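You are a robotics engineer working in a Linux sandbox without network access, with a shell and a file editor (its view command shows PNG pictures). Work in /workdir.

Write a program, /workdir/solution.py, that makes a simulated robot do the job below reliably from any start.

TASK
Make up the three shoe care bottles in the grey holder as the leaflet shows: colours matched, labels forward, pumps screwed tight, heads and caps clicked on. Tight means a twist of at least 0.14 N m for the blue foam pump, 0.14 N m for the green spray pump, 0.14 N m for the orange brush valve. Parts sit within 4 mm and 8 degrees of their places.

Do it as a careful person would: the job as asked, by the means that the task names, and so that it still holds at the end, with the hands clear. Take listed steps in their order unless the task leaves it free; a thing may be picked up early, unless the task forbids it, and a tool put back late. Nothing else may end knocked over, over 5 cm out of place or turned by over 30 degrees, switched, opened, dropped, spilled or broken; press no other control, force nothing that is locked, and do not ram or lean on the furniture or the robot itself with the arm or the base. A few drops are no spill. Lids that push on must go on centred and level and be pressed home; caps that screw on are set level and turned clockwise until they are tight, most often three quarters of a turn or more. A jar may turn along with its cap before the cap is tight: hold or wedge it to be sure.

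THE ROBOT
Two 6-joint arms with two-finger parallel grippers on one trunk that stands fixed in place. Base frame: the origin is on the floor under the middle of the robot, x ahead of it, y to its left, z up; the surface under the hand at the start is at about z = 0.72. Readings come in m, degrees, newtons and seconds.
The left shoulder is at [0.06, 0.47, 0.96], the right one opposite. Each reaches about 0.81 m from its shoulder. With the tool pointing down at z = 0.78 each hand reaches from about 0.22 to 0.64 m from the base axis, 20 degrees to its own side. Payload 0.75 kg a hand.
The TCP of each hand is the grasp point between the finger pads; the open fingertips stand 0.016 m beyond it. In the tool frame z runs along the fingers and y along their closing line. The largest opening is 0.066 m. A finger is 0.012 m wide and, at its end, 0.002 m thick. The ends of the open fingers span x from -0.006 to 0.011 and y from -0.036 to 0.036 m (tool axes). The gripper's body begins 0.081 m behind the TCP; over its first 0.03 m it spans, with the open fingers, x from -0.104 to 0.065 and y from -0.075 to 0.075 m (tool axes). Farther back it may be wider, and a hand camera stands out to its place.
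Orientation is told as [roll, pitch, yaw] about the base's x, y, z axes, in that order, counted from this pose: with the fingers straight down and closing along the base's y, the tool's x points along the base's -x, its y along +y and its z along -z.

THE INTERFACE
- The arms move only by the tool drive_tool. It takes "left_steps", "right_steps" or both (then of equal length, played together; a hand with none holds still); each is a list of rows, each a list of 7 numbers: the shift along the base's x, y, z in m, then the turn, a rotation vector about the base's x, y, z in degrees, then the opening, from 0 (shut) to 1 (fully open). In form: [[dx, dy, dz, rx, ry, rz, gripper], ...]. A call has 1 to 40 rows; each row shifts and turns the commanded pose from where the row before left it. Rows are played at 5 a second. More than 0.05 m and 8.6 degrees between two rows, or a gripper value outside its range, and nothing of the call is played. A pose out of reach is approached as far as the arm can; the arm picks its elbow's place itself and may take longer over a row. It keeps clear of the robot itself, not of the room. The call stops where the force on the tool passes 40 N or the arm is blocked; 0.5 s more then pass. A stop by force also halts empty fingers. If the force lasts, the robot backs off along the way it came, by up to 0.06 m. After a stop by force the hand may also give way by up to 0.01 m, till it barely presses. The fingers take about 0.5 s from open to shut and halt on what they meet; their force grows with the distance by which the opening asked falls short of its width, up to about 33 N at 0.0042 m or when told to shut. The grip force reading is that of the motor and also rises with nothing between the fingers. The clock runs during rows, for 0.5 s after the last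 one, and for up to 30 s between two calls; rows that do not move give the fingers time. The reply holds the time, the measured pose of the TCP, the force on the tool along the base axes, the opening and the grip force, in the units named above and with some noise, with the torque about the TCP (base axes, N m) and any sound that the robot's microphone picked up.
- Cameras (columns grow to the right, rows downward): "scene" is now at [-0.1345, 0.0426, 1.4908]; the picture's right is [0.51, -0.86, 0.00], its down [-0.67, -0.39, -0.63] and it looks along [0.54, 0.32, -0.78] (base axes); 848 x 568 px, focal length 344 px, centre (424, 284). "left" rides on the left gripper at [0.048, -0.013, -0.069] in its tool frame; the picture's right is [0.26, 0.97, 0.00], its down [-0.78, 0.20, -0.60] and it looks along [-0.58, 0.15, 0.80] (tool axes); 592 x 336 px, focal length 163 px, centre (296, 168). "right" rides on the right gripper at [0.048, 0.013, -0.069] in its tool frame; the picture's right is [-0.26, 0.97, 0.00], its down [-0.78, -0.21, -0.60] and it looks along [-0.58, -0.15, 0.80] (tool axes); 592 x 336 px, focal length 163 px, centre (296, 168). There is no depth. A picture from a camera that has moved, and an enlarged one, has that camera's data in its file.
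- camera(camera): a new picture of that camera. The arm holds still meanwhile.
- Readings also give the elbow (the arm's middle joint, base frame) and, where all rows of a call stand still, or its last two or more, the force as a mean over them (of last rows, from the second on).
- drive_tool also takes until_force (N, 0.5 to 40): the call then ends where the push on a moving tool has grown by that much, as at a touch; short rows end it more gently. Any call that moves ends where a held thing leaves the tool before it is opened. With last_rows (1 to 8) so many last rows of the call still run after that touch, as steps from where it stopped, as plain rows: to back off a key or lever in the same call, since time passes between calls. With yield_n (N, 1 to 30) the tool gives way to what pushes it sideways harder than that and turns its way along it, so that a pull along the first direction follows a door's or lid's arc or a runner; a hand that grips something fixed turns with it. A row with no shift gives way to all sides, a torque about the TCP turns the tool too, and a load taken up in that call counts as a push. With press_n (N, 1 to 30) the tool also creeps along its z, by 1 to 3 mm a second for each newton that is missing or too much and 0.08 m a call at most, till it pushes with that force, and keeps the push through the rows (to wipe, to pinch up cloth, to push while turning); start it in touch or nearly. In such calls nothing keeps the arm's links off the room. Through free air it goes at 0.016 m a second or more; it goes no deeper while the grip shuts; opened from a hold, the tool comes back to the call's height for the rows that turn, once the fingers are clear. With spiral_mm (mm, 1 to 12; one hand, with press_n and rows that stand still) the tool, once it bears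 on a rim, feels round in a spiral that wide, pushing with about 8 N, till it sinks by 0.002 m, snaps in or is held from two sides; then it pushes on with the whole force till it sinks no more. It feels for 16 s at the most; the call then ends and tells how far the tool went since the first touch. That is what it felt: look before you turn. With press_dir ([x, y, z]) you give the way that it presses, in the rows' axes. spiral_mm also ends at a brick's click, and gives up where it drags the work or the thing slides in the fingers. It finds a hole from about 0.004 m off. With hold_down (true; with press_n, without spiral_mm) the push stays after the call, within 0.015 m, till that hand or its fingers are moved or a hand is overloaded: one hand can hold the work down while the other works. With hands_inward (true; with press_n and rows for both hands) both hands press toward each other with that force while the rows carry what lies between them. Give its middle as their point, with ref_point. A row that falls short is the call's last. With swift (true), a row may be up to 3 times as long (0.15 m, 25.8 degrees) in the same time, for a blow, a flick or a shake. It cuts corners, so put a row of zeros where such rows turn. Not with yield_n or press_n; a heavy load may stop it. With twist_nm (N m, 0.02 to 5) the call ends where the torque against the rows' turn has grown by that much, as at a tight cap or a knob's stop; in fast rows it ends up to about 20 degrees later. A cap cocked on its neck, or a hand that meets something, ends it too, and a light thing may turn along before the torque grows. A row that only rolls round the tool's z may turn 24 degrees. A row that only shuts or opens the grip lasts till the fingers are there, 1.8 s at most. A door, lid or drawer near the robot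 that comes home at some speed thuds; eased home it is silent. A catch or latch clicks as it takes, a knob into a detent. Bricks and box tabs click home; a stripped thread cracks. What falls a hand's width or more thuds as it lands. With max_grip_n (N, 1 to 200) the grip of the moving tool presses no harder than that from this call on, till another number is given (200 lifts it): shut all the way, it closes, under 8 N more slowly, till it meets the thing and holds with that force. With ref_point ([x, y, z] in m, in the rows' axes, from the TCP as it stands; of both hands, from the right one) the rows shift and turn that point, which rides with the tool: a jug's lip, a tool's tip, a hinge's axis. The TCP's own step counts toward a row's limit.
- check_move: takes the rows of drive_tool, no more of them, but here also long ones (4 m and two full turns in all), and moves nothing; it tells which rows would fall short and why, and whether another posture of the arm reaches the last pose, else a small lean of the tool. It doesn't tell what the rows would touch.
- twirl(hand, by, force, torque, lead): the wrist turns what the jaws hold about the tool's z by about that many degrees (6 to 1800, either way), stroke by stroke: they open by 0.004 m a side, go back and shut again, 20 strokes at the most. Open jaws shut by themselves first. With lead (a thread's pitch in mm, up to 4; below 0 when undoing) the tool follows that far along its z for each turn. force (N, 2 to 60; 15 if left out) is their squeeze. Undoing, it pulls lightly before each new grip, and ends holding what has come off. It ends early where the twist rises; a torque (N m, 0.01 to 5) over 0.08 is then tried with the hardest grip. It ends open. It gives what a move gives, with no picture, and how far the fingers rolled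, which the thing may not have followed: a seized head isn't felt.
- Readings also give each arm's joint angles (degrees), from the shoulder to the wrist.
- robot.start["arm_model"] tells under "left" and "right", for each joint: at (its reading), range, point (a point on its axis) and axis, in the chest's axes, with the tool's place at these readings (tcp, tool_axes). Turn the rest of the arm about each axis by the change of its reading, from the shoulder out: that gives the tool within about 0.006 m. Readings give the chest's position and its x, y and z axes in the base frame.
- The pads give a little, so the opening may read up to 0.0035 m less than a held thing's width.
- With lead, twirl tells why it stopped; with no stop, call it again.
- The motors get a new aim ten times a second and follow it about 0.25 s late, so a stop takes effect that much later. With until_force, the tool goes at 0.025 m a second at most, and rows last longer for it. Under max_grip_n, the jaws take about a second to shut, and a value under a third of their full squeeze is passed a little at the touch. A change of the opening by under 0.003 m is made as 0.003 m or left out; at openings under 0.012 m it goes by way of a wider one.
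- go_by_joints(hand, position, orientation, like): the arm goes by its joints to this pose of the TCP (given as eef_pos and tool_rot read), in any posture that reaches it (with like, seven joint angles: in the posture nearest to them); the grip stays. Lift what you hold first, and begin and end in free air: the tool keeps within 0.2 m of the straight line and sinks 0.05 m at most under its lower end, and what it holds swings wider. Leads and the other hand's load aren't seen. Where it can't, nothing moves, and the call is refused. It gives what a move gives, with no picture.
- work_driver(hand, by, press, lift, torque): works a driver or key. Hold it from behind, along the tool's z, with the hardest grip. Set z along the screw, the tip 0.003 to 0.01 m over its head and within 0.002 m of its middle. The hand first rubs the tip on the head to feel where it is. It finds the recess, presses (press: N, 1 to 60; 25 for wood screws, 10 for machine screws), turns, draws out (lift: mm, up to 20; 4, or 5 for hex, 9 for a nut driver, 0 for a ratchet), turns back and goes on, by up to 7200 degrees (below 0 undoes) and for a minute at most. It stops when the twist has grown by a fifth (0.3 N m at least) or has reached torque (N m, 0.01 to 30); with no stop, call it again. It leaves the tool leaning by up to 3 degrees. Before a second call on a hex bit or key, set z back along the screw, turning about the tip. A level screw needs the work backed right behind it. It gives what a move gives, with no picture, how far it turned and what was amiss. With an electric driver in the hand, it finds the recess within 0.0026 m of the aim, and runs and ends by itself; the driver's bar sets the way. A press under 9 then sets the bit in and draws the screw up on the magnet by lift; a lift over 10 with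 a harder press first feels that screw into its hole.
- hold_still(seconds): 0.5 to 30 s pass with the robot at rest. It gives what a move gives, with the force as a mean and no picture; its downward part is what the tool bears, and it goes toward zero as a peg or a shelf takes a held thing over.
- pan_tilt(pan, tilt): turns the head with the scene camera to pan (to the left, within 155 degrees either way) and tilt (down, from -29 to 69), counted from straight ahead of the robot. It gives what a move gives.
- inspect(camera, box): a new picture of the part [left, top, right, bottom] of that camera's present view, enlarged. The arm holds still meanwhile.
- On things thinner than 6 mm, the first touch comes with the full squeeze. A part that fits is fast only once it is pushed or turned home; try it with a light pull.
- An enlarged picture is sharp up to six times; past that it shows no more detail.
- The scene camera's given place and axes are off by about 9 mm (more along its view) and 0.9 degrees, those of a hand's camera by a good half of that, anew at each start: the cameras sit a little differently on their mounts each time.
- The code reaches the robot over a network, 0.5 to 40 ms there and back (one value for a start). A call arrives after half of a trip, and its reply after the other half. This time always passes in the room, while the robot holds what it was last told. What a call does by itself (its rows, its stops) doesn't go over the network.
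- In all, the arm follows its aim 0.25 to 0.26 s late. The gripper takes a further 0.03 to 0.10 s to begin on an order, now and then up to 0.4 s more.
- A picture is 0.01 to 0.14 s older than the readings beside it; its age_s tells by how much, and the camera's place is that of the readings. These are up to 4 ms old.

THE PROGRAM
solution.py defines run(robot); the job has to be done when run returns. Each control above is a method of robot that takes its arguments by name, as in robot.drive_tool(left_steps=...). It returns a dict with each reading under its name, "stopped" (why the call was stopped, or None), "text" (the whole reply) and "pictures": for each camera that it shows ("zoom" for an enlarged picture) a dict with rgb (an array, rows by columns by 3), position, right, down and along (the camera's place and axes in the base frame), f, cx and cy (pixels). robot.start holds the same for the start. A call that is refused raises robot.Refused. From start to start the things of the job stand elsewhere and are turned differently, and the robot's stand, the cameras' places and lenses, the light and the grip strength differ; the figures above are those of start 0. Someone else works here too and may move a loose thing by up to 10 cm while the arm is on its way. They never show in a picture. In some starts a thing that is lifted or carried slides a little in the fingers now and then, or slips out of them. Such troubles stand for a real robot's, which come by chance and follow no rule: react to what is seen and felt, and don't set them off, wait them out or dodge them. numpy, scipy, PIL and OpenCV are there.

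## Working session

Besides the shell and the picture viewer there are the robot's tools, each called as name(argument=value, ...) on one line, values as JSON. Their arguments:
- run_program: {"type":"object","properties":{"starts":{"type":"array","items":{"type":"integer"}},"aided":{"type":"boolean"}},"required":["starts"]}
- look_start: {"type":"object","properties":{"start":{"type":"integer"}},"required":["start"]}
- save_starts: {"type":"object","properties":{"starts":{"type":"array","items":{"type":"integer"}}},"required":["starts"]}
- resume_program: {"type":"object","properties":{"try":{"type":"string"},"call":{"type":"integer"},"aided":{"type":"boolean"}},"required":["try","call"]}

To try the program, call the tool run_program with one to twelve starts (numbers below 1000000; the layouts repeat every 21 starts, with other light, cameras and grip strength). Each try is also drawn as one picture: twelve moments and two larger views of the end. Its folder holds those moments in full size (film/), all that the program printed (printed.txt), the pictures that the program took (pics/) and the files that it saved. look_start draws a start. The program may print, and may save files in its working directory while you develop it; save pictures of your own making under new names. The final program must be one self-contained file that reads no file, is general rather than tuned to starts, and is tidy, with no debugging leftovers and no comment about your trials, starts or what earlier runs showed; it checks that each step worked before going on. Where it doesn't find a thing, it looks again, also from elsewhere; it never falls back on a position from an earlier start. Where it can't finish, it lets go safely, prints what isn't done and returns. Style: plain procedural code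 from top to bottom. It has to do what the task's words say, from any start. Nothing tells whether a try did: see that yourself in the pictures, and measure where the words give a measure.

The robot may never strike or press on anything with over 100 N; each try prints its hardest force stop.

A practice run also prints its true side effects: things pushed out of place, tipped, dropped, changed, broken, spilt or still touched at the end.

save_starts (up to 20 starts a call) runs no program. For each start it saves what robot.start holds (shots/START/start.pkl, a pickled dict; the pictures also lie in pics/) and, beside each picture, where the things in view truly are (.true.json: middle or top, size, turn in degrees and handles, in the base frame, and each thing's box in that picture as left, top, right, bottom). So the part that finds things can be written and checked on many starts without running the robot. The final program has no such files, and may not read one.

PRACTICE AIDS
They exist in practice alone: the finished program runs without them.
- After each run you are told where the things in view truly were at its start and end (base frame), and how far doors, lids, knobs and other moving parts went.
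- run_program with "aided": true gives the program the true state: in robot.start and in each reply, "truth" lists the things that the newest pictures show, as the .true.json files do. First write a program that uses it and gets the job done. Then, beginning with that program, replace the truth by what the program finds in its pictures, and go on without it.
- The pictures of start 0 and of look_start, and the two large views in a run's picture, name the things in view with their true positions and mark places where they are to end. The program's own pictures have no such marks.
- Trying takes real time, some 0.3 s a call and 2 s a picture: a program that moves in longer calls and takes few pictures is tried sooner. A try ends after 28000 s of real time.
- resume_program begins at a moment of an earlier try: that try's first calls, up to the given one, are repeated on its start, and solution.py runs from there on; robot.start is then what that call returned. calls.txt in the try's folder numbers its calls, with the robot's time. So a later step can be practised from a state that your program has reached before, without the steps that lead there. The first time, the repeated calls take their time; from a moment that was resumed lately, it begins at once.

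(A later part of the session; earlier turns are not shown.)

View /workdir/v/a.png

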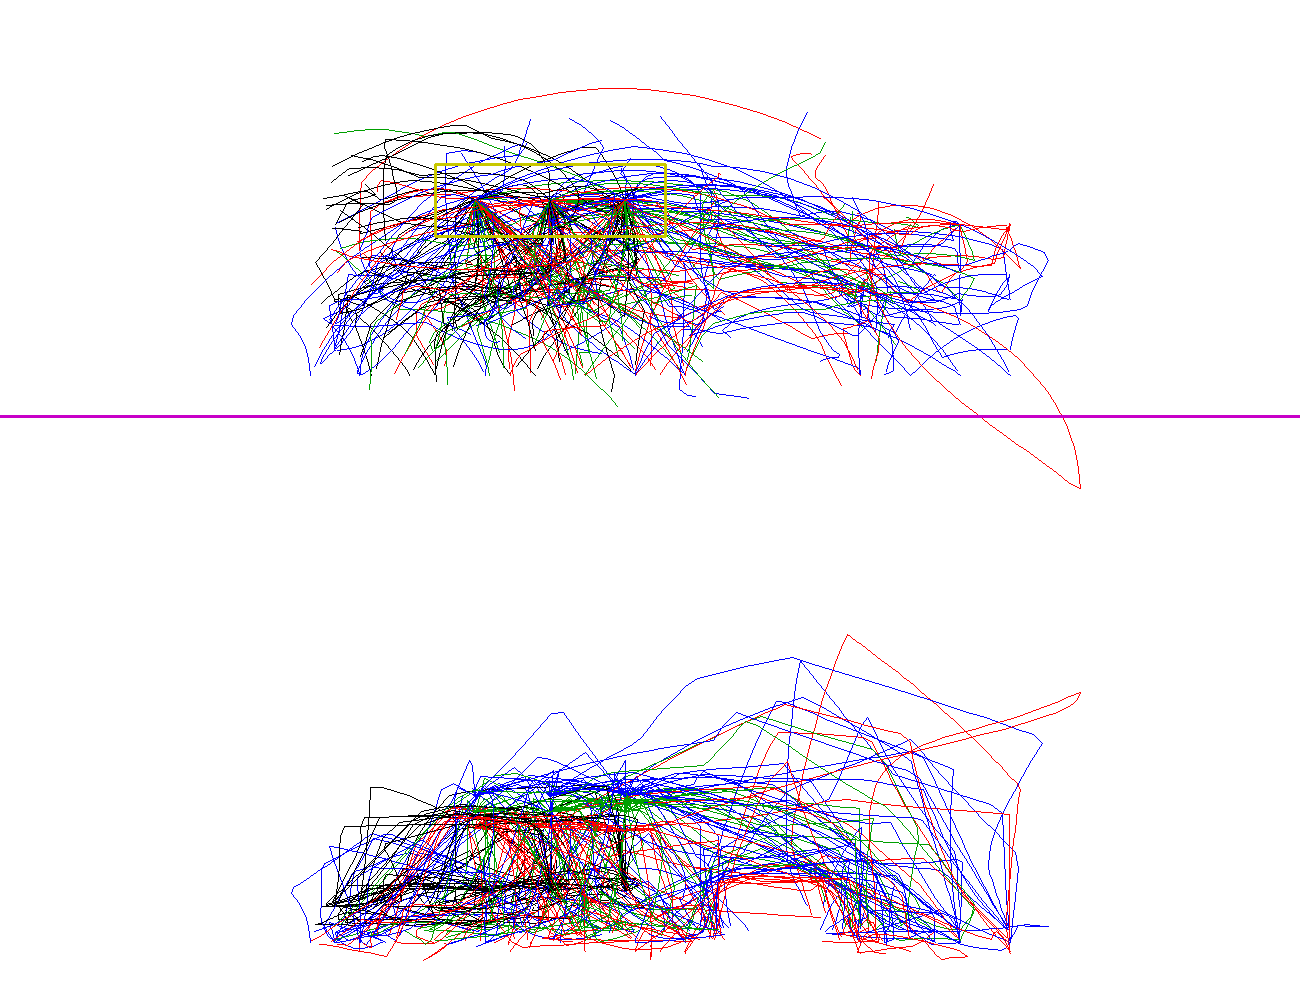

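```bash
cd /workdir && wc -l src/*.py
```

```text
   105 src/a_base.py
   109 src/b_shapes.py
   288 src/c_vision.py
   256 src/d_arms.py
   367 src/e_look.py
   575 src/f_plan.py
   187 src/g_move.py
   406 src/h_handle.py
   115 src/i_job.py
  2408 total
```

```bash
cd /workdir && cat src/i_job.py
```

```text
# ---------------------------------------------------------------- the job

def set_aside(cell, arm):
    """Puts what a hand still holds down at a free spot."""
    plan = plan_set_down(cell, arm.load, arm, arm.in_hand, arm.width + 1.5 * MM)
    if not np.isfinite(plan.cost):
        raise Trouble(f"there is no place for the {arm.load.name}")
    put_down(cell, plan)


def retire_both(cell):
    """Takes both arms out of the way, the higher hand first unless the other is in its way."""
    first, second = sorted(cell.arms, key=lambda arm: -arm.tool[2, 3])
    if plan_path(cell, first, rest_joints(first), first.opening, persist=False) is None:
        first, second = second, first
    retire(cell, first)
    retire(cell, second)


def front_label_shows(cell, bottle, views):
    """False if the views show the front of a bottle in the holder to be bare."""
    seen, white = sum(label_evidence(bottle, view, obstacles(cell, bottle)) for view in views)[0]
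    log("front label", bottle.name, seen, white)  #DBG
    return seen < 8 or white > 0.3 * seen


def take_stock(cell):
    """Frees the hands and looks the bench over; finds anew whatever is not where it was."""
    for arm in cell.arms:
        if arm.load is not None:
            set_aside(cell, arm)
    retire_both(cell)
    for part in cell.parts:
        part.pose = seat_of(cell, part, part.proud) if part.fitted else part.pose
    views = bench_views(cell)
    if not refine(cell, views):
        raise Trouble("the bench could not be made out")
    for part in cell.parts:
        if part.pose is None or (part.expected > 20 and part.share < 0.3):
            print(f"Looking for the {part.name} again.")
            part.pose, part.fitted, part.oriented = None, False, False
        elif part.kind == "bottle" and part.fitted and not front_label_shows(cell, part, views):
            part.fitted = part.oriented = False
    search_for(cell, cell.parts, views)
    read_labels(cell, views)
    for part in cell.parts:
        if part.kind in KINDS[2:] and not (part.oriented or part.fitted):
            read_ends(cell, part, views)
        if not part.fitted:
            judge(cell, part)
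    compare(cell, "stock")  #DBG


def make_move(cell):
    """Fastens the part that rests on its seat, or else moves the next part."""
    resting = next((part for part in cell.parts if part.seated and not part.fitted), None)
    part, plan = (resting, None) if resting else next_move(cell)
    try:
        if resting:
            (screw_tight if part.kind == "pump" else press_again)(cell, part)
        elif plan:
            log("PLAN", part.name, plan.arm.name, "cost %.1f" % plan.cost, "final" if plan.final else "relay", "pinch" * (plan.lift is not None), "w", plan.width / MM, "lean", round(np.arccos(-(part.pose @ plan.hold)[2, 2]) / DEG), round(np.arccos(-plan.tool[2, 2]) / DEG), "t", cell.reply["time"])  #DBG
            take(cell, plan)
            (fit_part if plan.final else put_down)(cell, plan)
        else:
            look_closer(cell, part)
            raise Trouble("there is no way to take the " + part.name)
    except Trouble:
        part.troubles += 1
        part.oriented &= part.kind == "bottle"
        raise


def work(cell):
    """Makes move after move, taking stock in between, till all is done or nothing helps."""
    setbacks = 0
    for _ in range(70):
        try:
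            take_stock(cell)
            checkpoint(cell, "stock")  #DBG
            if all(part.fitted for part in cell.parts):
                return
            make_move(cell)
            setbacks = 0
        except Trouble as trouble:
            print(f"Setback: {trouble}.")
            log("TROUBLE", trouble)  #DBG
            setbacks += 1
            if setbacks > 7:
                return


def wind_up(cell):
    """Lowers what is still held till it stands, lets go, and takes the arms away."""
    for arm in cell.arms:
        if arm.load is not None:
            drop = carry(arm.load.pose, arm.load.skin)[:, 2].min() - TABLE_Z
            move_straight(cell, arm, shifted(arm.tool, -(drop + 2 * MM) * UP), free=False, until_force=12)
            let_go(cell, arm)
    retire_both(cell)


def run(robot):
    cell = make_cell(robot)
    for stage in ((survey, work), (wind_up,)):
        try:
            for step in stage:
                step(cell)
        except (Trouble, robot.Refused) as trouble:
            print(f"Stopped: {trouble}.")
    undone = [part.name for part in cell.parts if not part.fitted]
    print("Not done: " + ", ".join(undone) + "." if undone else "All three bottles are made up.")
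    log("END", undone, cell.reply["time"])  #DBG
```

```bash
cd /workdir && cat src/e_look.py
```

```text
# ---------------------------------------------------------------- looking

def hand_body(arm, margin=1.5):
    return thing("hand", pose=arm.tool, solids=hand_shape(arm.side, arm.width, margin))


def finger_body(tool, width):
    return thing("fingers", pose=tool, solids=finger_shape(width, 1.5))


def limb_bodies(arm):
    """The upper arm and the forearm, as things that may hide others."""
    chain = links(arm, arm.q + arm.state[ZEROS])
    return [thing("limb", pose=frame(chain.places[k], swing(UP, chain.places[k + 1] - chain.places[k])),
                  solids=[block((-55, -55, -50), (55, 55, 320))]) for k in (1, 2)]


def placed(cell):
    """Everything whose place is known."""
    return [body for body in [cell.holder, cell.rack, *cell.parts] if body.pose is not None]


def lens_now(cell, arm):
    """A hand's camera, or the scene camera, as it stands, with what of the robot may be in its way."""
    screens = [finger_body(each.tool, each.width) if each is arm else hand_body(each) for each in cell.arms]
    screens += [limb for each in cell.arms if each is not arm for limb in limb_bodies(each)]
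    pose = arm.tool @ true_mount(arm) if arm else cell.lens.pose
    return Record(**{**vars(arm.lens if arm else cell.lens), "pose": pose, "screens": screens})


def take_view(cell, arm=None, points=None):
    """A picture from a hand's camera or the scene camera, enlarged round the points if any are given."""
    name = arm.name if arm else "scene"
    if points is None:
        picture = cell.robot.camera(camera=name)["pictures"][name]
    else:
        lens = lens_now(cell, arm)
        pixels = np.clip(project(lens, points)[0], 0, lens.size)
        half = np.clip((np.ptp(pixels, axis=0) / lens.size).max(), 1 / 6, 0.98) * lens.size / 2
        centre = np.clip((pixels.max(0) + pixels.min(0)) / 2, half, lens.size - half)
        picture = cell.robot.inspect(camera=name, box=[int(v) for v in np.r_[centre - half, centre + half]])["pictures"]["zoom"]
    return view_from(cell, arm, picture)


def view_from(cell, arm, picture):
    view = make_view(picture)
    if arm:
        arm.q = joints_for(arm, view.pose @ inverse(arm.mount))
        place_hand(arm)
    lens = lens_now(cell, arm)
    view.arm, view.pose, view.screens = arm, lens.pose, lens.screens
    return view


def camera_rates(arm):
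    """How the hand's camera moves with each figure of the calibration."""
    poses = [true_tool(arm, arm.q, state) @ true_mount(arm, state) for state in arm.state + 1e-5 * np.eye(31, 30)]
    return np.array([twist_between(poses[-1], pose) for pose in poses[:-1]]).T / 1e-5


def forget_local(arm):
    """The calibration's local rest holds only near the posture in which it was measured."""
    keep = np.ones(30)
    keep[LOCAL] = np.exp(-np.abs(arm.q - arm.looked_from).max() / (25 * DEG) - 0.03)
    arm.spread = arm.spread * np.outer(keep, keep) + np.diag((1 - keep ** 2) * CALIBRATION_SIGMA ** 2)
    arm.looked_from = arm.q


def learn(arm, rates, camera):
    """Takes a fitted camera pose into the arm's calibration."""
    gain = arm.spread @ rates.T @ np.linalg.inv(camera.spread)
    arm.state = arm.state + gain @ camera.twist
    arm.spread = arm.spread - gain @ (camera.spread - camera.remains) @ gain.T


def hull_points(body):
    return np.vstack([piece.points for piece in body.solids])


def core(body):
    """The middle of a part's coloured body."""
    return carry(body.pose, body.solids[0].middle)


def standing(body):
    return abs(body.pose[2, 2]) > 0.99


def flat_on_table(body):
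    """Whether a thing stands or lies square on the table."""
    square = standing(body) or abs(body.pose[2, 2]) < 0.02
    return square and abs(carry(body.pose, hull_points(body))[:, 2].min() - TABLE_Z) < 0.8 * MM


def at_rest(part, pose):
    """The pose in which a part settles when it is let go on the table in this one."""
    axis = pose[:3, 2]
    level = swing(axis, axis * (UP if abs(axis[2]) > 0.7 and part.kind != "pump" else (1, 1, 0)))
    pose = motion(np.r_[0, 0, 0, turn_vector(level)], carry(pose, part.solids[0].middle)) @ pose
    return shifted(pose, (TABLE_Z - carry(pose, hull_points(part))[:, 2].min()) * UP)


def slack(cell, body, scale=1.0):
    """How far a thing may be from where it is thought to be. A round one is taken not to spin."""
    holders = [arm for arm in cell.arms if body is arm.load]
    if holders:
        tight = min(scale, 2.5)
        spread = likely((0.7 * scale, 0.4 * tight, 0.7 * scale), (0.5 * tight, scale, 0.5 * tight), holders[0].tool[:3, :3])
    elif body is cell.holder:
        spread = likely(0, 0)
    elif body is cell.rack:
        spread = likely((0.3, 0.3, 0), (0, 0, 0.15))
    elif body.fitted:
        spread = likely((0.4, 0.4, 0.15), (0.15, 0.15, 0.6))
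    elif flat_on_table(body):
        spread = likely((scale, scale, 0.03), (0.02, 0.02, 2 * scale))
    else:
        spread = likely(0.5 * scale, (0.5 if standing(body) else 1.2) * scale)
    spin = np.r_[0, 0, 0, body.pose[:3, 2]] * (body.kind in KINDS[1:])
    keep = np.eye(6) - np.outer(spin, spin)
    return keep @ spread @ keep + likely(0, 0)


def merit_of(result):
    return 2 * result.agreed[0] - result.expected[0]


def refit(cell, body, views):
    """Tries poses ever farther round a thing's present one, and keeps the one that fits the views best."""
    start, others, tries = body.pose, placed(cell), []
    for scale in (0, 3, 8, 20) if any(body is arm.load for arm in cell.arms) else (0, 3, 8):
        if tries and max(share for _, share, _ in tries) > 0.75:
            break
        body.pose = start
        moved = mover([body], core(body), slack(cell, body, max(scale, 1)))
        if scale:
            moved.twist = search(views, [body], others, moved.spread, moved.pivot, 0.4 * scale)
            body.pose, moved.twist = motion(moved.twist, moved.pivot) @ start, np.zeros(6)
        result = fit(views, [body], others, [moved], (3, 2, 1.2, 1.0) if scale else ())
        tries.append((merit_of(result) - 2 * scale, result.share[0], body.pose))
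    log("  refit", body.name, *[f"{m:.0f} {s:.2f} {tw(twist_between(start, p))}" for m, s, p in tries])  #DBG
    _, share, pose = max(tries, key=lambda each: each[0])
    body.pose = pose if share > 0.5 else start
    return share if share > 0.5 else tries[0][1]


def refine(cell, views, focus=(), scale=2.0):
    """Fits the cameras and the known things to views of one moment. Things in focus may be further off.

    Each thing is left with the number of edge samples that should show, and the share of them that do.
    Returns whether the views as a whole fit.
    """
    for body in placed(cell):
        body.expected, body.share = 0, 0
    bodies = [b for b in placed(cell) if any(in_picture(v, project(v, carry(b.pose, hull_points(b)))[0]).any() for v in views)]
    loads = [arm.load for arm in cell.arms]
    before = {member: member.pose for member in views + placed(cell) + [s for v in views for s in v.screens]}
    head = mover([v for v in views if not v.arm], cell.lens.pose[:3, 3], cell.lens_spread + likely(0.15, 0.008))
    hands, reach = {}, 2.5 * scale if focus else 2.5
    for number, arm in enumerate(cell.arms):
        own = [v for v in views if v.arm is arm]
        if own or arm.load in bodies:
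            forget_local(arm)
            rates = camera_rates(arm)
            riders = [v.screens[number] for v in views] + [b for b in bodies if b is arm.load]
            hand = hands[arm] = mover(own + riders, (arm.tool @ true_mount(arm))[:3, 3], rates @ arm.spread @ rates.T + likely(0.05, 0.02))
            hand.rates = rates
            if own and np.sqrt(np.trace(hand.spread[:3, :3]) + 0.06 * np.trace(hand.spread[3:, 3:])) > 5 * MM:
                hand.twist = -search(own[:1], [b for b in bodies if b not in loads], [], hand.spread, hand.pivot, 6.0)
                reach = max(reach, 9)
    stacks = [[part for part in cell.parts if part.fitted and part.colour == colour] for colour in COLOURS]
    groups = [[b] for b in bodies if not b.fitted] + [stack for stack in stacks if stack]
    movers = [mover(group, core(group[0]), slack(cell, group[0], scale if group[0] in focus else 1.0)) for group in groups]
    reaches = [r for r in (9, 6, 4) if r < 1.3 * reach] + [2.5, 1.5, 1.0]
    result = fit(views, bodies, cell.bench, movers + [head, *hands.values()], reaches)
    note_fit(cell, views, bodies, result, hands, head, movers)  #DBG
    good = result.share > 0.5
    if result.agreed[good].sum() < max(40, 0.35 * result.expected.sum()):
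        for member, pose in before.items():
            member.pose = pose
        return False
    cell.lens.pose, cell.lens_spread = motion(head.twist, head.pivot) @ cell.lens.pose, head.remains
    for body, expected, share in zip(bodies, result.expected, result.share):
        body.expected, body.share = expected, share
        if share < 0.5 and body not in loads and not body.fitted:
            body.pose = before[body]
        free = body.colour and not body.fitted and (len(views) > 1 or body not in loads)
        if free and expected > 30 and share < (0.7 if body in focus else 0.45):
            body.share = refit(cell, body, views)
    for arm, hand in hands.items():
        learn(arm, hand.rates, hand)
        if arm.load is not None:
            arm.in_hand = inverse(true_tool(arm, arm.q)) @ arm.load.pose
        place_hand(arm)
    return True


def calibrate_mount(arm, views):
    """Finds where the camera sits on its hand, from the open fingertips against the backgrounds of several views."""
    fingers, spread = [thing("fingers", pose=frame(), solids=finger_shape(FULL_OPENING))], np.diag(CALIBRATION_SIGMA[MOUNT] ** 2)
    best, best_merit = None, 0
    for chosen in [slice(None), *(slice(k, k + 1) for k in range(len(views)))]:
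        lenses = [Record(**{**vars(view), "pose": arm.mount, "screens": []}) for view in views]
        camera = mover(lenses, arm.mount[:3, 3], spread)
        camera.twist = -search(lenses[chosen], fingers, [], spread, camera.pivot, 4.0)
        result = fit(lenses, fingers, [], [camera], (4, 3, 2, 1.5, 1.0, 0.7))
        log("mount", arm.name, tw(camera.twist), result.share)  #DBG
        if result.share[0] > 0.75 and merit_of(result) > best_merit:
            best, best_merit = camera, merit_of(result)
    if best:
        best.remains = len(views) * best.remains + likely(0.3, 0)
        learn(arm, np.eye(30)[MOUNT], best)
    return best is not None


# ---------------------------------------------------------------- finding things

def unexplained(view, colour, pale, bodies):
    """Pixels, a few millimetres apart, in patches of the colour that no known thing accounts for."""
    strength = view.maps[TONES.index(colour)]
    mask = ((strength > 0.11) & (strength < 0.36) if pale else strength > 0.27).astype(np.uint8)
    scale = view.f * MM / np.linalg.norm(on_level(view, view.centre, TABLE_Z) - view.pose[:3, 3])
    known = np.zeros_like(mask)
    for body in bodies:
        for piece in body.solids + body.marks:
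            pixels, depth = project(view, carry(body.pose, piece.points))
            if piece.tone == colour and depth.min() > 0.01:
                cv2.fillConvexPoly(known, cv2.convexHull(np.clip(pixels, -5000, 5000).round().astype(np.int32)), 1)
    disc = cv2.getStructuringElement(cv2.MORPH_ELLIPSE, (int(np.clip(5 * scale, 3, 25)) | 1,) * 2)
    mask = cv2.morphologyEx(mask & ~cv2.dilate(known, disc), cv2.MORPH_OPEN, disc)
    step = int(np.clip(2.2 * scale, 1, 12))
    rows, columns = np.nonzero(cv2.dilate(mask, disc)[::step, ::step])
    return np.c_[columns, rows] * float(step), max(1.3, 1.8 * scale)


def resting_axes(kind, fallen):
    """The ways in which a thing of this kind may stand or lie."""
    def lying(headings, tilts):
        return [about(2, h * DEG) @ about(1, t * DEG) for h in headings for t in tilts]
    if kind == "holder":
        return list(about(2, np.array([-3, 0, 3]) * DEG))
    if kind == "pump":
        return lying(range(0, 360, 12), (90, 60, 115)) + [np.eye(3)]
    upright = list(about(2, np.arange(0, 90, 9) * DEG)) if kind == "bottle" else [np.eye(3)]
    return upright + (lying(range(0, 360, 15), (90,)) + lying([0], (180,) * (kind != "bottle")) if fallen else [])


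def guesses(view, body, pixels, blur, fallen=False, perches=()):
    """The best few poses that put the body's middle on one of the pixels, resting on the table or on one of the perches."""
    centre, found = body.solids[0].middle, []
    for axes, perch in itertools.product(resting_axes(body.kind, fallen), [None, *perches]):
        height = ((centre - hull_points(body)) @ axes[2]).max()
        spots = on_level(view, pixels, TABLE_Z + height + (hull_points(perch)[:, 2].max() if perch else 0))
        spots = spots[(spots[:, 0] > 0.15) & (spots[:, 0] < 0.78) & (np.abs(spots[:, 1]) < 0.75)]
        if perch:
            spots = spots[clearance(spots[:, None] - height * UP, [perch]) < 2 * MM]
        patches = np.unique(np.floor(spots[:, :2] / 0.09), axis=0, return_inverse=True)[1].ravel()
        for patch in np.unique(patches):
            near = spots[patches == patch]
            body.pose = frame(near.mean(0) - axes @ centre, axes)
            scores = motion_scores(view, visible_edges(view, [body], []), frame(near - near.mean(0)), blur)
            found.append((scores.max(), near[scores.argmax()], axes))
    best = []
    for _, spot, axes in sorted(found, key=lambda guess: -guess[0]):
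        alike = [a for s, a in best if np.linalg.norm(s - spot) < 0.015]
        if len(best) < 5 and len(alike) < 3 and all(a[:, 2] @ axes[:, 2] < 0.9 for a in alike):
            best.append((spot, axes))
    body.pose = None
    return [frame(spot - axes @ centre, axes) for spot, axes in best]


def find(cell, part, views, fallen=False, hunches=()):
    """Looks for a part in the views, at some poses and on the table, and gives it the pose that fits them all best."""
    part.pose = None
    others, best, best_merit = placed(cell), None, 15
    for part.pose in hunches:
        result = fit(views, [part], others, [mover([part], core(part), slack(cell, part, 3))], (4, 2.5, 1.5, 1.0))
        if result.share[0] > 0.6 and merit_of(result) > best_merit:
            best, best_merit, share = part.pose, merit_of(result), result.share[0]
    for view in views:
        pixels, blur = unexplained(view, part.colour, part.kind == "cap", others)
        for guess in guesses(view, part, pixels, blur, fallen, [cell.holder, cell.rack] * cell.upset):
            part.pose = guess
            for on_table in [True] * bool(flat_on_table(part)) + [False] * (part.kind == "pump" or fallen):
                part.pose = guess
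                free = likely((4, 4, 15), 12, swing(UP, unit(core(part) - view.pose[:3, 3])))
                own = fit([view], [part], others, [mover([part], core(part), slack(cell, part, 5) if on_table else free)], (6, 4, 3, 2, 1.2))
                if own.share[0] > 0.5:
                    result = fit(views, [part], others, [mover([part], core(part), slack(cell, part, 4))], (9, 6, 4, 2.5, 1.5, 1.0))
                    merit = merit_of(result) * (1 if on_table else 0.85) * (1 if part.kind == "pump" or guess[2, 2] > 0.9 else 0.85)
                    note_guess(cell, part, own, result, views.index(view))  #DBG
                    if merit > best_merit:
                        best, best_merit, share = part.pose, merit, result.share[0]
        if best is not None and share > 0.7 and best_merit > 75:
            break
    part.pose = best
    return best is not None


def find_holder(cell, view):
    """Finds the holder, and the rack beside it."""
    holder, rack, scores = cell.holder, cell.rack, []
    for holder.pose in guesses(view, holder, np.mgrid[:view.size[0]:2.5, :view.size[1]:2.5].reshape(2, -1).T, 2.0):
        result = fit([view], [holder], [], [mover([holder], core(holder), likely(6, (1, 1, 3)))], (8, 6, 4, 3))
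        scores.append((result.agreed[0] * result.share[0], holder.pose))
    score, pose = max(scores, key=lambda score: score[0], default=(0, None))
    holder.pose = None
    if score > 50:
        holder.pose = frame(on_level(view, project(view, pose[:3, 3])[0], TABLE_Z), about(2, heading(pose[:3, 0])))
        rack.pose = holder.pose @ frame((-0.073, -0.225, 0))
        rack.pose = motion(search([view], [rack], [], likely((12, 12, 0), (0, 0, 2)), core(rack), 7.0), core(rack)) @ rack.pose
    return holder.pose is not None


def calibrate_scene(cell, views):
    """Fits the scene camera to the holder and the rack, which stand flat on the table."""
    head = mover(views, cell.lens.pose[:3, 3], likely(12, 1.0))
    flat = [mover([body], core(body), likely((8, 8, 0), (0, 0, 2))) for body in (cell.holder, cell.rack)]
    result = fit(views, [cell.holder, cell.rack], [], flat + [head], (8, 6, 4, 3, 2, 1.5, 1.0))
    cell.lens.pose, cell.lens_spread = views[0].pose, likely(2.0, 0.2)
    log("scene", result.agreed, result.expected)  #DBG
    return result.share.min() > 0.6 and result.agreed[0] > 250


def label_evidence(bottle, view, bodies):
    """For each face of a bottle, how many points of a label's white bands are in sight, and how many are white."""
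    grid = np.array([(-21.3, y, z) for y in np.linspace(-12, 12, 5) for z in (14, 20, 26, 32, 67, 71, 74)]) * MM
    counts = np.zeros((4, 2))
    for face in range(4):
        pose = bottle.pose @ frame(axes=about(2, face * np.pi / 2))
        points = carry(pose, grid)
        sights = view.pose[:3, 3] - points
        slant = unit(sights) @ -pose[:3, 0]
        width = slant * 42 * MM * view.f / np.linalg.norm(sights, axis=1)
        seen = clear_sight(view, points, bodies) & (slant > 0.2) & (width > 10)
        strength = read_map(view.maps[TONES.index(bottle.colour)], project(view, points[seen])[0])
        white = read_map(view.maps[TONES.index("white")], project(view, points[seen])[0])
        counts[face] = seen.sum(), np.sum((strength < 0.16) & (white > 0.55))
    return counts


def end_faces(part):
    """Rings of points on the foot and on the top of a head or a cap, and the way that each of the two faces.

    Were the end open, its first ring would lie in the hollow and the others on the rim.
    """
    body = part.solids[0]
    shares = (0.17, 0.5, 0.6, 0.7) if part.kind == "head" else (0.68, 0.86, 0.92, 0.98)
    rings = np.array([[ring(z, share * body.points[:, 0].max(), 24) for share in shares] for z in (0, 2 * body.middle[2])])
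    return carry(part.pose, rings), np.outer((-1, 1), part.pose[:3, 2])


def end_evidence(part, view, bodies):
    """Above 0 if the view shows the foot of a head or a cap open or its top closed, below 0 if the reverse."""
    evidence = 0.0
    for sign, rings, normal in zip((1, -1), *end_faces(part)):
        sight = view.pose[:3, 3] - rings[0].mean(0)
        slant, pixels = unit(sight) @ normal, project(view, rings)[0]
        note_end(part, view, rings[0].mean(0)[None], normal, sign, slant, bodies)  #DBG
        if slant > 0.42 and slant * view.f * MM > 0.7 * np.linalg.norm(sight) and clear_sight(view, rings.reshape(-1, 3), bodies).all():
            brightness = read_map(view.brightness, pixels)
            contrast = np.percentile(brightness[0] / (brightness[1:].max(0) + 1), 25)
            bristles = len(part.solids) > 1 and np.mean(read_map(view.maps[TONES.index(part.colour)], pixels[1:]) < 0.15) > 0.12
            evidence += sign * (-1 if bristles else np.clip((0.58 - contrast) / 0.12, -1, 1))
    return evidence
```

```bash
cd /workdir && cat src/g_move.py
```

```text
# ---------------------------------------------------------------- getting about and surveying

def travel(cell, arm, goal, opening=None, alone=True):
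    """Takes an arm to joint angles by a clear path; alone, it first sends the other arm out of its way."""
    if alone and np.abs(other_arm(cell, arm).q - rest_joints(other_arm(cell, arm))).max() > 6 * DEG:
        retire(cell, other_arm(cell, arm))
    opening = arm.opening if opening is None else opening
    for _ in range(3):
        miss = twist_between(links(arm, arm.q).tool, links(arm, goal).tool)
        if np.linalg.norm(miss[:3]) < 12 * MM and np.linalg.norm(miss[3:]) < 4 * DEG and opening == arm.opening:
            return
        path = plan_path(cell, arm, goal, arm.width if arm.load is not None else opening)
        if path is None:
            raise Trouble("no clear path")
        arm.opening = opening
        stopped = follow(cell, arm, path)
        if stopped and stopped != FELL_SHORT:
            raise Trouble(stopped)
    raise Trouble(FELL_SHORT)


def retire(cell, arm):
    travel(cell, arm, rest_joints(arm), alone=False)


def bench_views(cell):
    """Enlarged views from the head of all the places where parts may be."""
    return [take_view(cell, None, carry(cell.holder.pose, corners((x, y, 0.035), (0.11, 0.16, 0.035))))
            for x in (-0.14, 0.06) for y in (0.26, -0.02, -0.3)]


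def viewpoint(cell, points, normals):
    """The arm and joint angles, well above everything, from which a hand's camera sees most of the points."""
    options, bodies = [], obstacles(cell)
    for arm in cell.arms:
        draw, count = cell.random.uniform, 3000
        places = points[cell.random.integers(len(points), size=count)] * (1, 1, 0) + draw((-0.2, -0.2, 0.87), (0.15, 0.2, 0.95), (count, 3))
        tools = tool_pose(places, draw(-np.pi, np.pi, count), draw(0, 50 * DEG, count), draw(-np.pi, np.pi, count))
        q = joints_to_reach(arm, tools)
        cameras = tools @ true_mount(arm)
        local = carry(inverse(cameras), points)
        sights = cameras[:, None, :3, 3] - points
        framed = np.all(np.abs(local[..., :2]) * arm.lens.f < 0.42 * arm.lens.size * local[..., 2:], axis=-1)
        worth = framed * np.clip(np.sum(sights * normals, -1) / np.sum(sights ** 2, -1) - 1, 0, 1.5)
        toll = 0.03 * np.abs(q - arm.q).max(1) + 0.1 * (np.abs(arm.q - rest_joints(arm)).max() < 6 * DEG)
        order = np.argsort(-worth.sum(1) * (1 - toll) * (posture_room(arm, q) > 6 * DEG))[:60]
        order = order[(posture_room(arm, q[order]) > 6 * DEG) & (hand_clearance(arm, tools[order], FULL_OPENING, bodies, 0.825) > 0.9 * FAR)]
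        for k in order[:20]:
            lens = Record(**{**vars(arm.lens), "pose": cameras[k], "screens": [finger_body(tools[k], FULL_OPENING)]})
            options.append((worth[k] @ clear_sight(lens, points, bodies) * (1 - toll[k]), arm, q[k]))
    if not options:
        raise Trouble("no place to look from")
    return max(options, key=lambda option: option[0])[1:]


def look_from_above(cell, points, normals):
    """Views of the points from a hand, brought to a good place for it."""
    arm, goal = viewpoint(cell, points, normals)
    travel(cell, arm, goal, FULL_OPENING)
    views = [take_view(cell, arm)]
    seen = clear_sight(views[0], points, obstacles(cell))
    if seen.any():
        views.append(take_view(cell, arm, np.vstack([corners(point, 0.03) for point in points[seen]])))
    return views if refine(cell, views) else []


def calibrate_arm(cell, arm):
    """Measures where the hand and its camera truly are, from views of the bench."""
    y = arm.side * np.clip(arm.side * cell.holder.pose[1, 3] + 0.12, 0.1, 0.4)
    poses = [tool_pose((0.33, y, 0.97), -0.3 * arm.side, 0.1), tool_pose((0.38, y - 0.06 * arm.side, 0.93), -0.9 * arm.side, 0.4),
             tool_pose((0.3, y, 0.93), 0.3 * arm.side, 0.2), tool_pose((0.36, y + 0.08 * arm.side, 0.95), -0.6 * arm.side, 0.3)]
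    arm.state, arm.spread = np.zeros(30), np.diag(CALIBRATION_SIGMA ** 2 + 1e-14)
    views, mounted, fitted = [make_view(cell.robot.start["pictures"][arm.name]), take_view(cell, arm)], False, 0
    for pose in poses:
        travel(cell, arm, joints_to_reach(arm, pose), FULL_OPENING)
        views.append(take_view(cell, arm))
        if not mounted:
            mounted = calibrate_mount(arm, views)
            views[-1].pose = arm.tool @ true_mount(arm)
        fitted += mounted and refine(cell, views[-1:])
        if fitted == 2:
            return
    raise Trouble(f"the {arm.name} hand's camera could not be calibrated")


def search_for(cell, parts, views):
    """Looks for the parts in the views, then with the hands wherever the table has not been seen."""
    table = carry(cell.holder.pose, np.mgrid[-0.21:0.14:0.02, -0.44:0.28:0.02, 0.012:1].reshape(3, -1).T)
    table = table[clearance(table[:, None], [cell.holder, cell.rack] + cell.bench, floor=0) > 5 * MM]
    unseen = table
    for attempt in range(12):
        for part in parts:
            if part.pose is None:
                seats = [seat_of(cell, part, above * MM) for above in (0, 4, 8)] if part.handled else []
                find(cell, part, views, part.handled or cell.upset or attempt > 5, seats)
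        if all(part.pose is not None for part in parts):
            return
        for view in views:
            unseen = unseen[~clear_sight(view, unseen, obstacles(cell)) | (np.linalg.norm(unseen - view.pose[:3, 3], axis=1) > (0.35 if view.arm else 2))]
        unseen = unseen if len(unseen) > 2 else table
        views = look_from_above(cell, unseen, UP)
    raise Trouble("not found: " + ", ".join(part.name for part in parts if part.pose is None))


def read_labels(cell, views):
    """Turns each bottle's pose so that its -x face is the labelled one, looking round them as needed."""
    counts = {bottle: np.zeros((4, 2)) for bottle in cell.parts if bottle.kind == "bottle" and not bottle.oriented}
    for _ in range(8):
        points, normals = [], []
        for bottle in list(counts):
            counts[bottle] += sum(label_evidence(bottle, view, obstacles(cell, bottle)) for view in views)
            seen, white = counts[bottle].T
            labelled, bare = (white >= 6) & (white > 0.6 * seen), (seen >= 10) & (white < 0.15 * seen)
            log("label", bottle.name, counts[bottle].astype(int).tolist())  #DBG
            if labelled.sum() == 1 or bare.sum() == 3:
                face = labelled.argmax() if labelled.sum() == 1 else bare.argmin()
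                bottle.pose, bottle.oriented = bottle.pose @ frame(axes=about(2, face * np.pi / 2)), True
                del counts[bottle]
                continue
            for face in bottle.pose @ frame(axes=about(2, np.flatnonzero(~bare | bare.all()) * np.pi / 2)):
                points += list(carry(face, np.array([(-22, -8, 25), (-22, 8, 25), (-22, 0, 70)]) * MM))
                normals += [-face[:3, 0]] * 3
        if not counts:
            return
        views = look_from_above(cell, np.array(points), np.array(normals))
    raise Trouble("the labels could not be made out")


def read_ends(cell, part, views):
    """Turns the pose of a head or a cap so that its foot is the open end, looking at the ends as needed."""
    evidence = sum(end_evidence(part, view, obstacles(cell, part)) for view in views)
    for _ in range(3):
        if abs(evidence) < 0.9:
            rings, normals = end_faces(part)
            views = look_from_above(cell, rings.mean((1, 2)), normals)
            evidence += sum(end_evidence(part, view, obstacles(cell, part)) for view in views if part.share > 0.5)
    log("ENDS", part.name, round(evidence, 2), part.pose[:3, 2])  #DBG
    if evidence < -0.5:
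        turned = motion(np.r_[0, 0, 0, np.pi * part.pose[:3, 0]], core(part)) @ part.pose
        part.pose = at_rest(part, turned) if flat_on_table(part) else turned
    part.oriented = abs(evidence) >= 0.9


def survey(cell):
    """Finds the holder and the parts, and calibrates the cameras and arms against them."""
    for arm in cell.arms:
        goal = rest_joints(arm)
        follow(cell, arm, arm.q + np.outer(eased(int(np.abs(goal - arm.q).max() / (3.5 * DEG)) + 3), goal - arm.q))
    for pan in (6, 18, -8):
        cell.robot.pan_tilt(pan=pan, tilt=52)
        picture = cell.robot.camera(camera="scene")["pictures"]["scene"]
        cell.lens = lens_of(picture)
        if find_holder(cell, view_from(cell, None, picture)):
            views = bench_views(cell)
            if calibrate_scene(cell, views):
                break
    else:
        raise Trouble("the holder was not found")
    cell.bench = bench(cell.holder) + [cell.deck]
    for part in sorted(cell.parts, key=lambda part: ("bottle", "cap", "pump", "head").index(part.kind)):
        find(cell, part, views)
    refine(cell, views)
    for arm in cell.arms[::-1]:
        calibrate_arm(cell, arm)
    cell.deck.pose = motion(np.mean([arm.state[BASE] for arm in cell.arms], axis=0), BASE_PIVOT)
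    search_for(cell, cell.parts, views)
    read_labels(cell, views)


def make_cell(robot):
    robot = Spy(robot)  #DBG
    arms = [make_arm(robot.start, "left", 1), make_arm(robot.start, "right", -1)]
    parts = [thing(kind, colour) for kind in KINDS for colour in COLOURS]
    for arm in arms:
        arm.skin = hand_skin(arm.side)
    for part in parts:
        part.grips, part.skin = grips_of(part, arms[0]), skin(part.solids, 5 * MM)
        part.failed, part.troubles, part.proud = [], 0, 0.0
        part.oriented = part.kind != "bottle"
        part.handled = part.seated = part.fastened = False
    deck = thing("deck", pose=frame(), solids=[block((-100, -620, 500), (172, 620, 826))])
    cell = Record(robot=robot, arms=arms, holder=thing("holder"), rack=thing("rack"), deck=deck, bench=[], parts=parts,
                  snapped=False, upset=False, random=np.random.default_rng(0))
    take_readings(cell, robot.start)
    return cell
```

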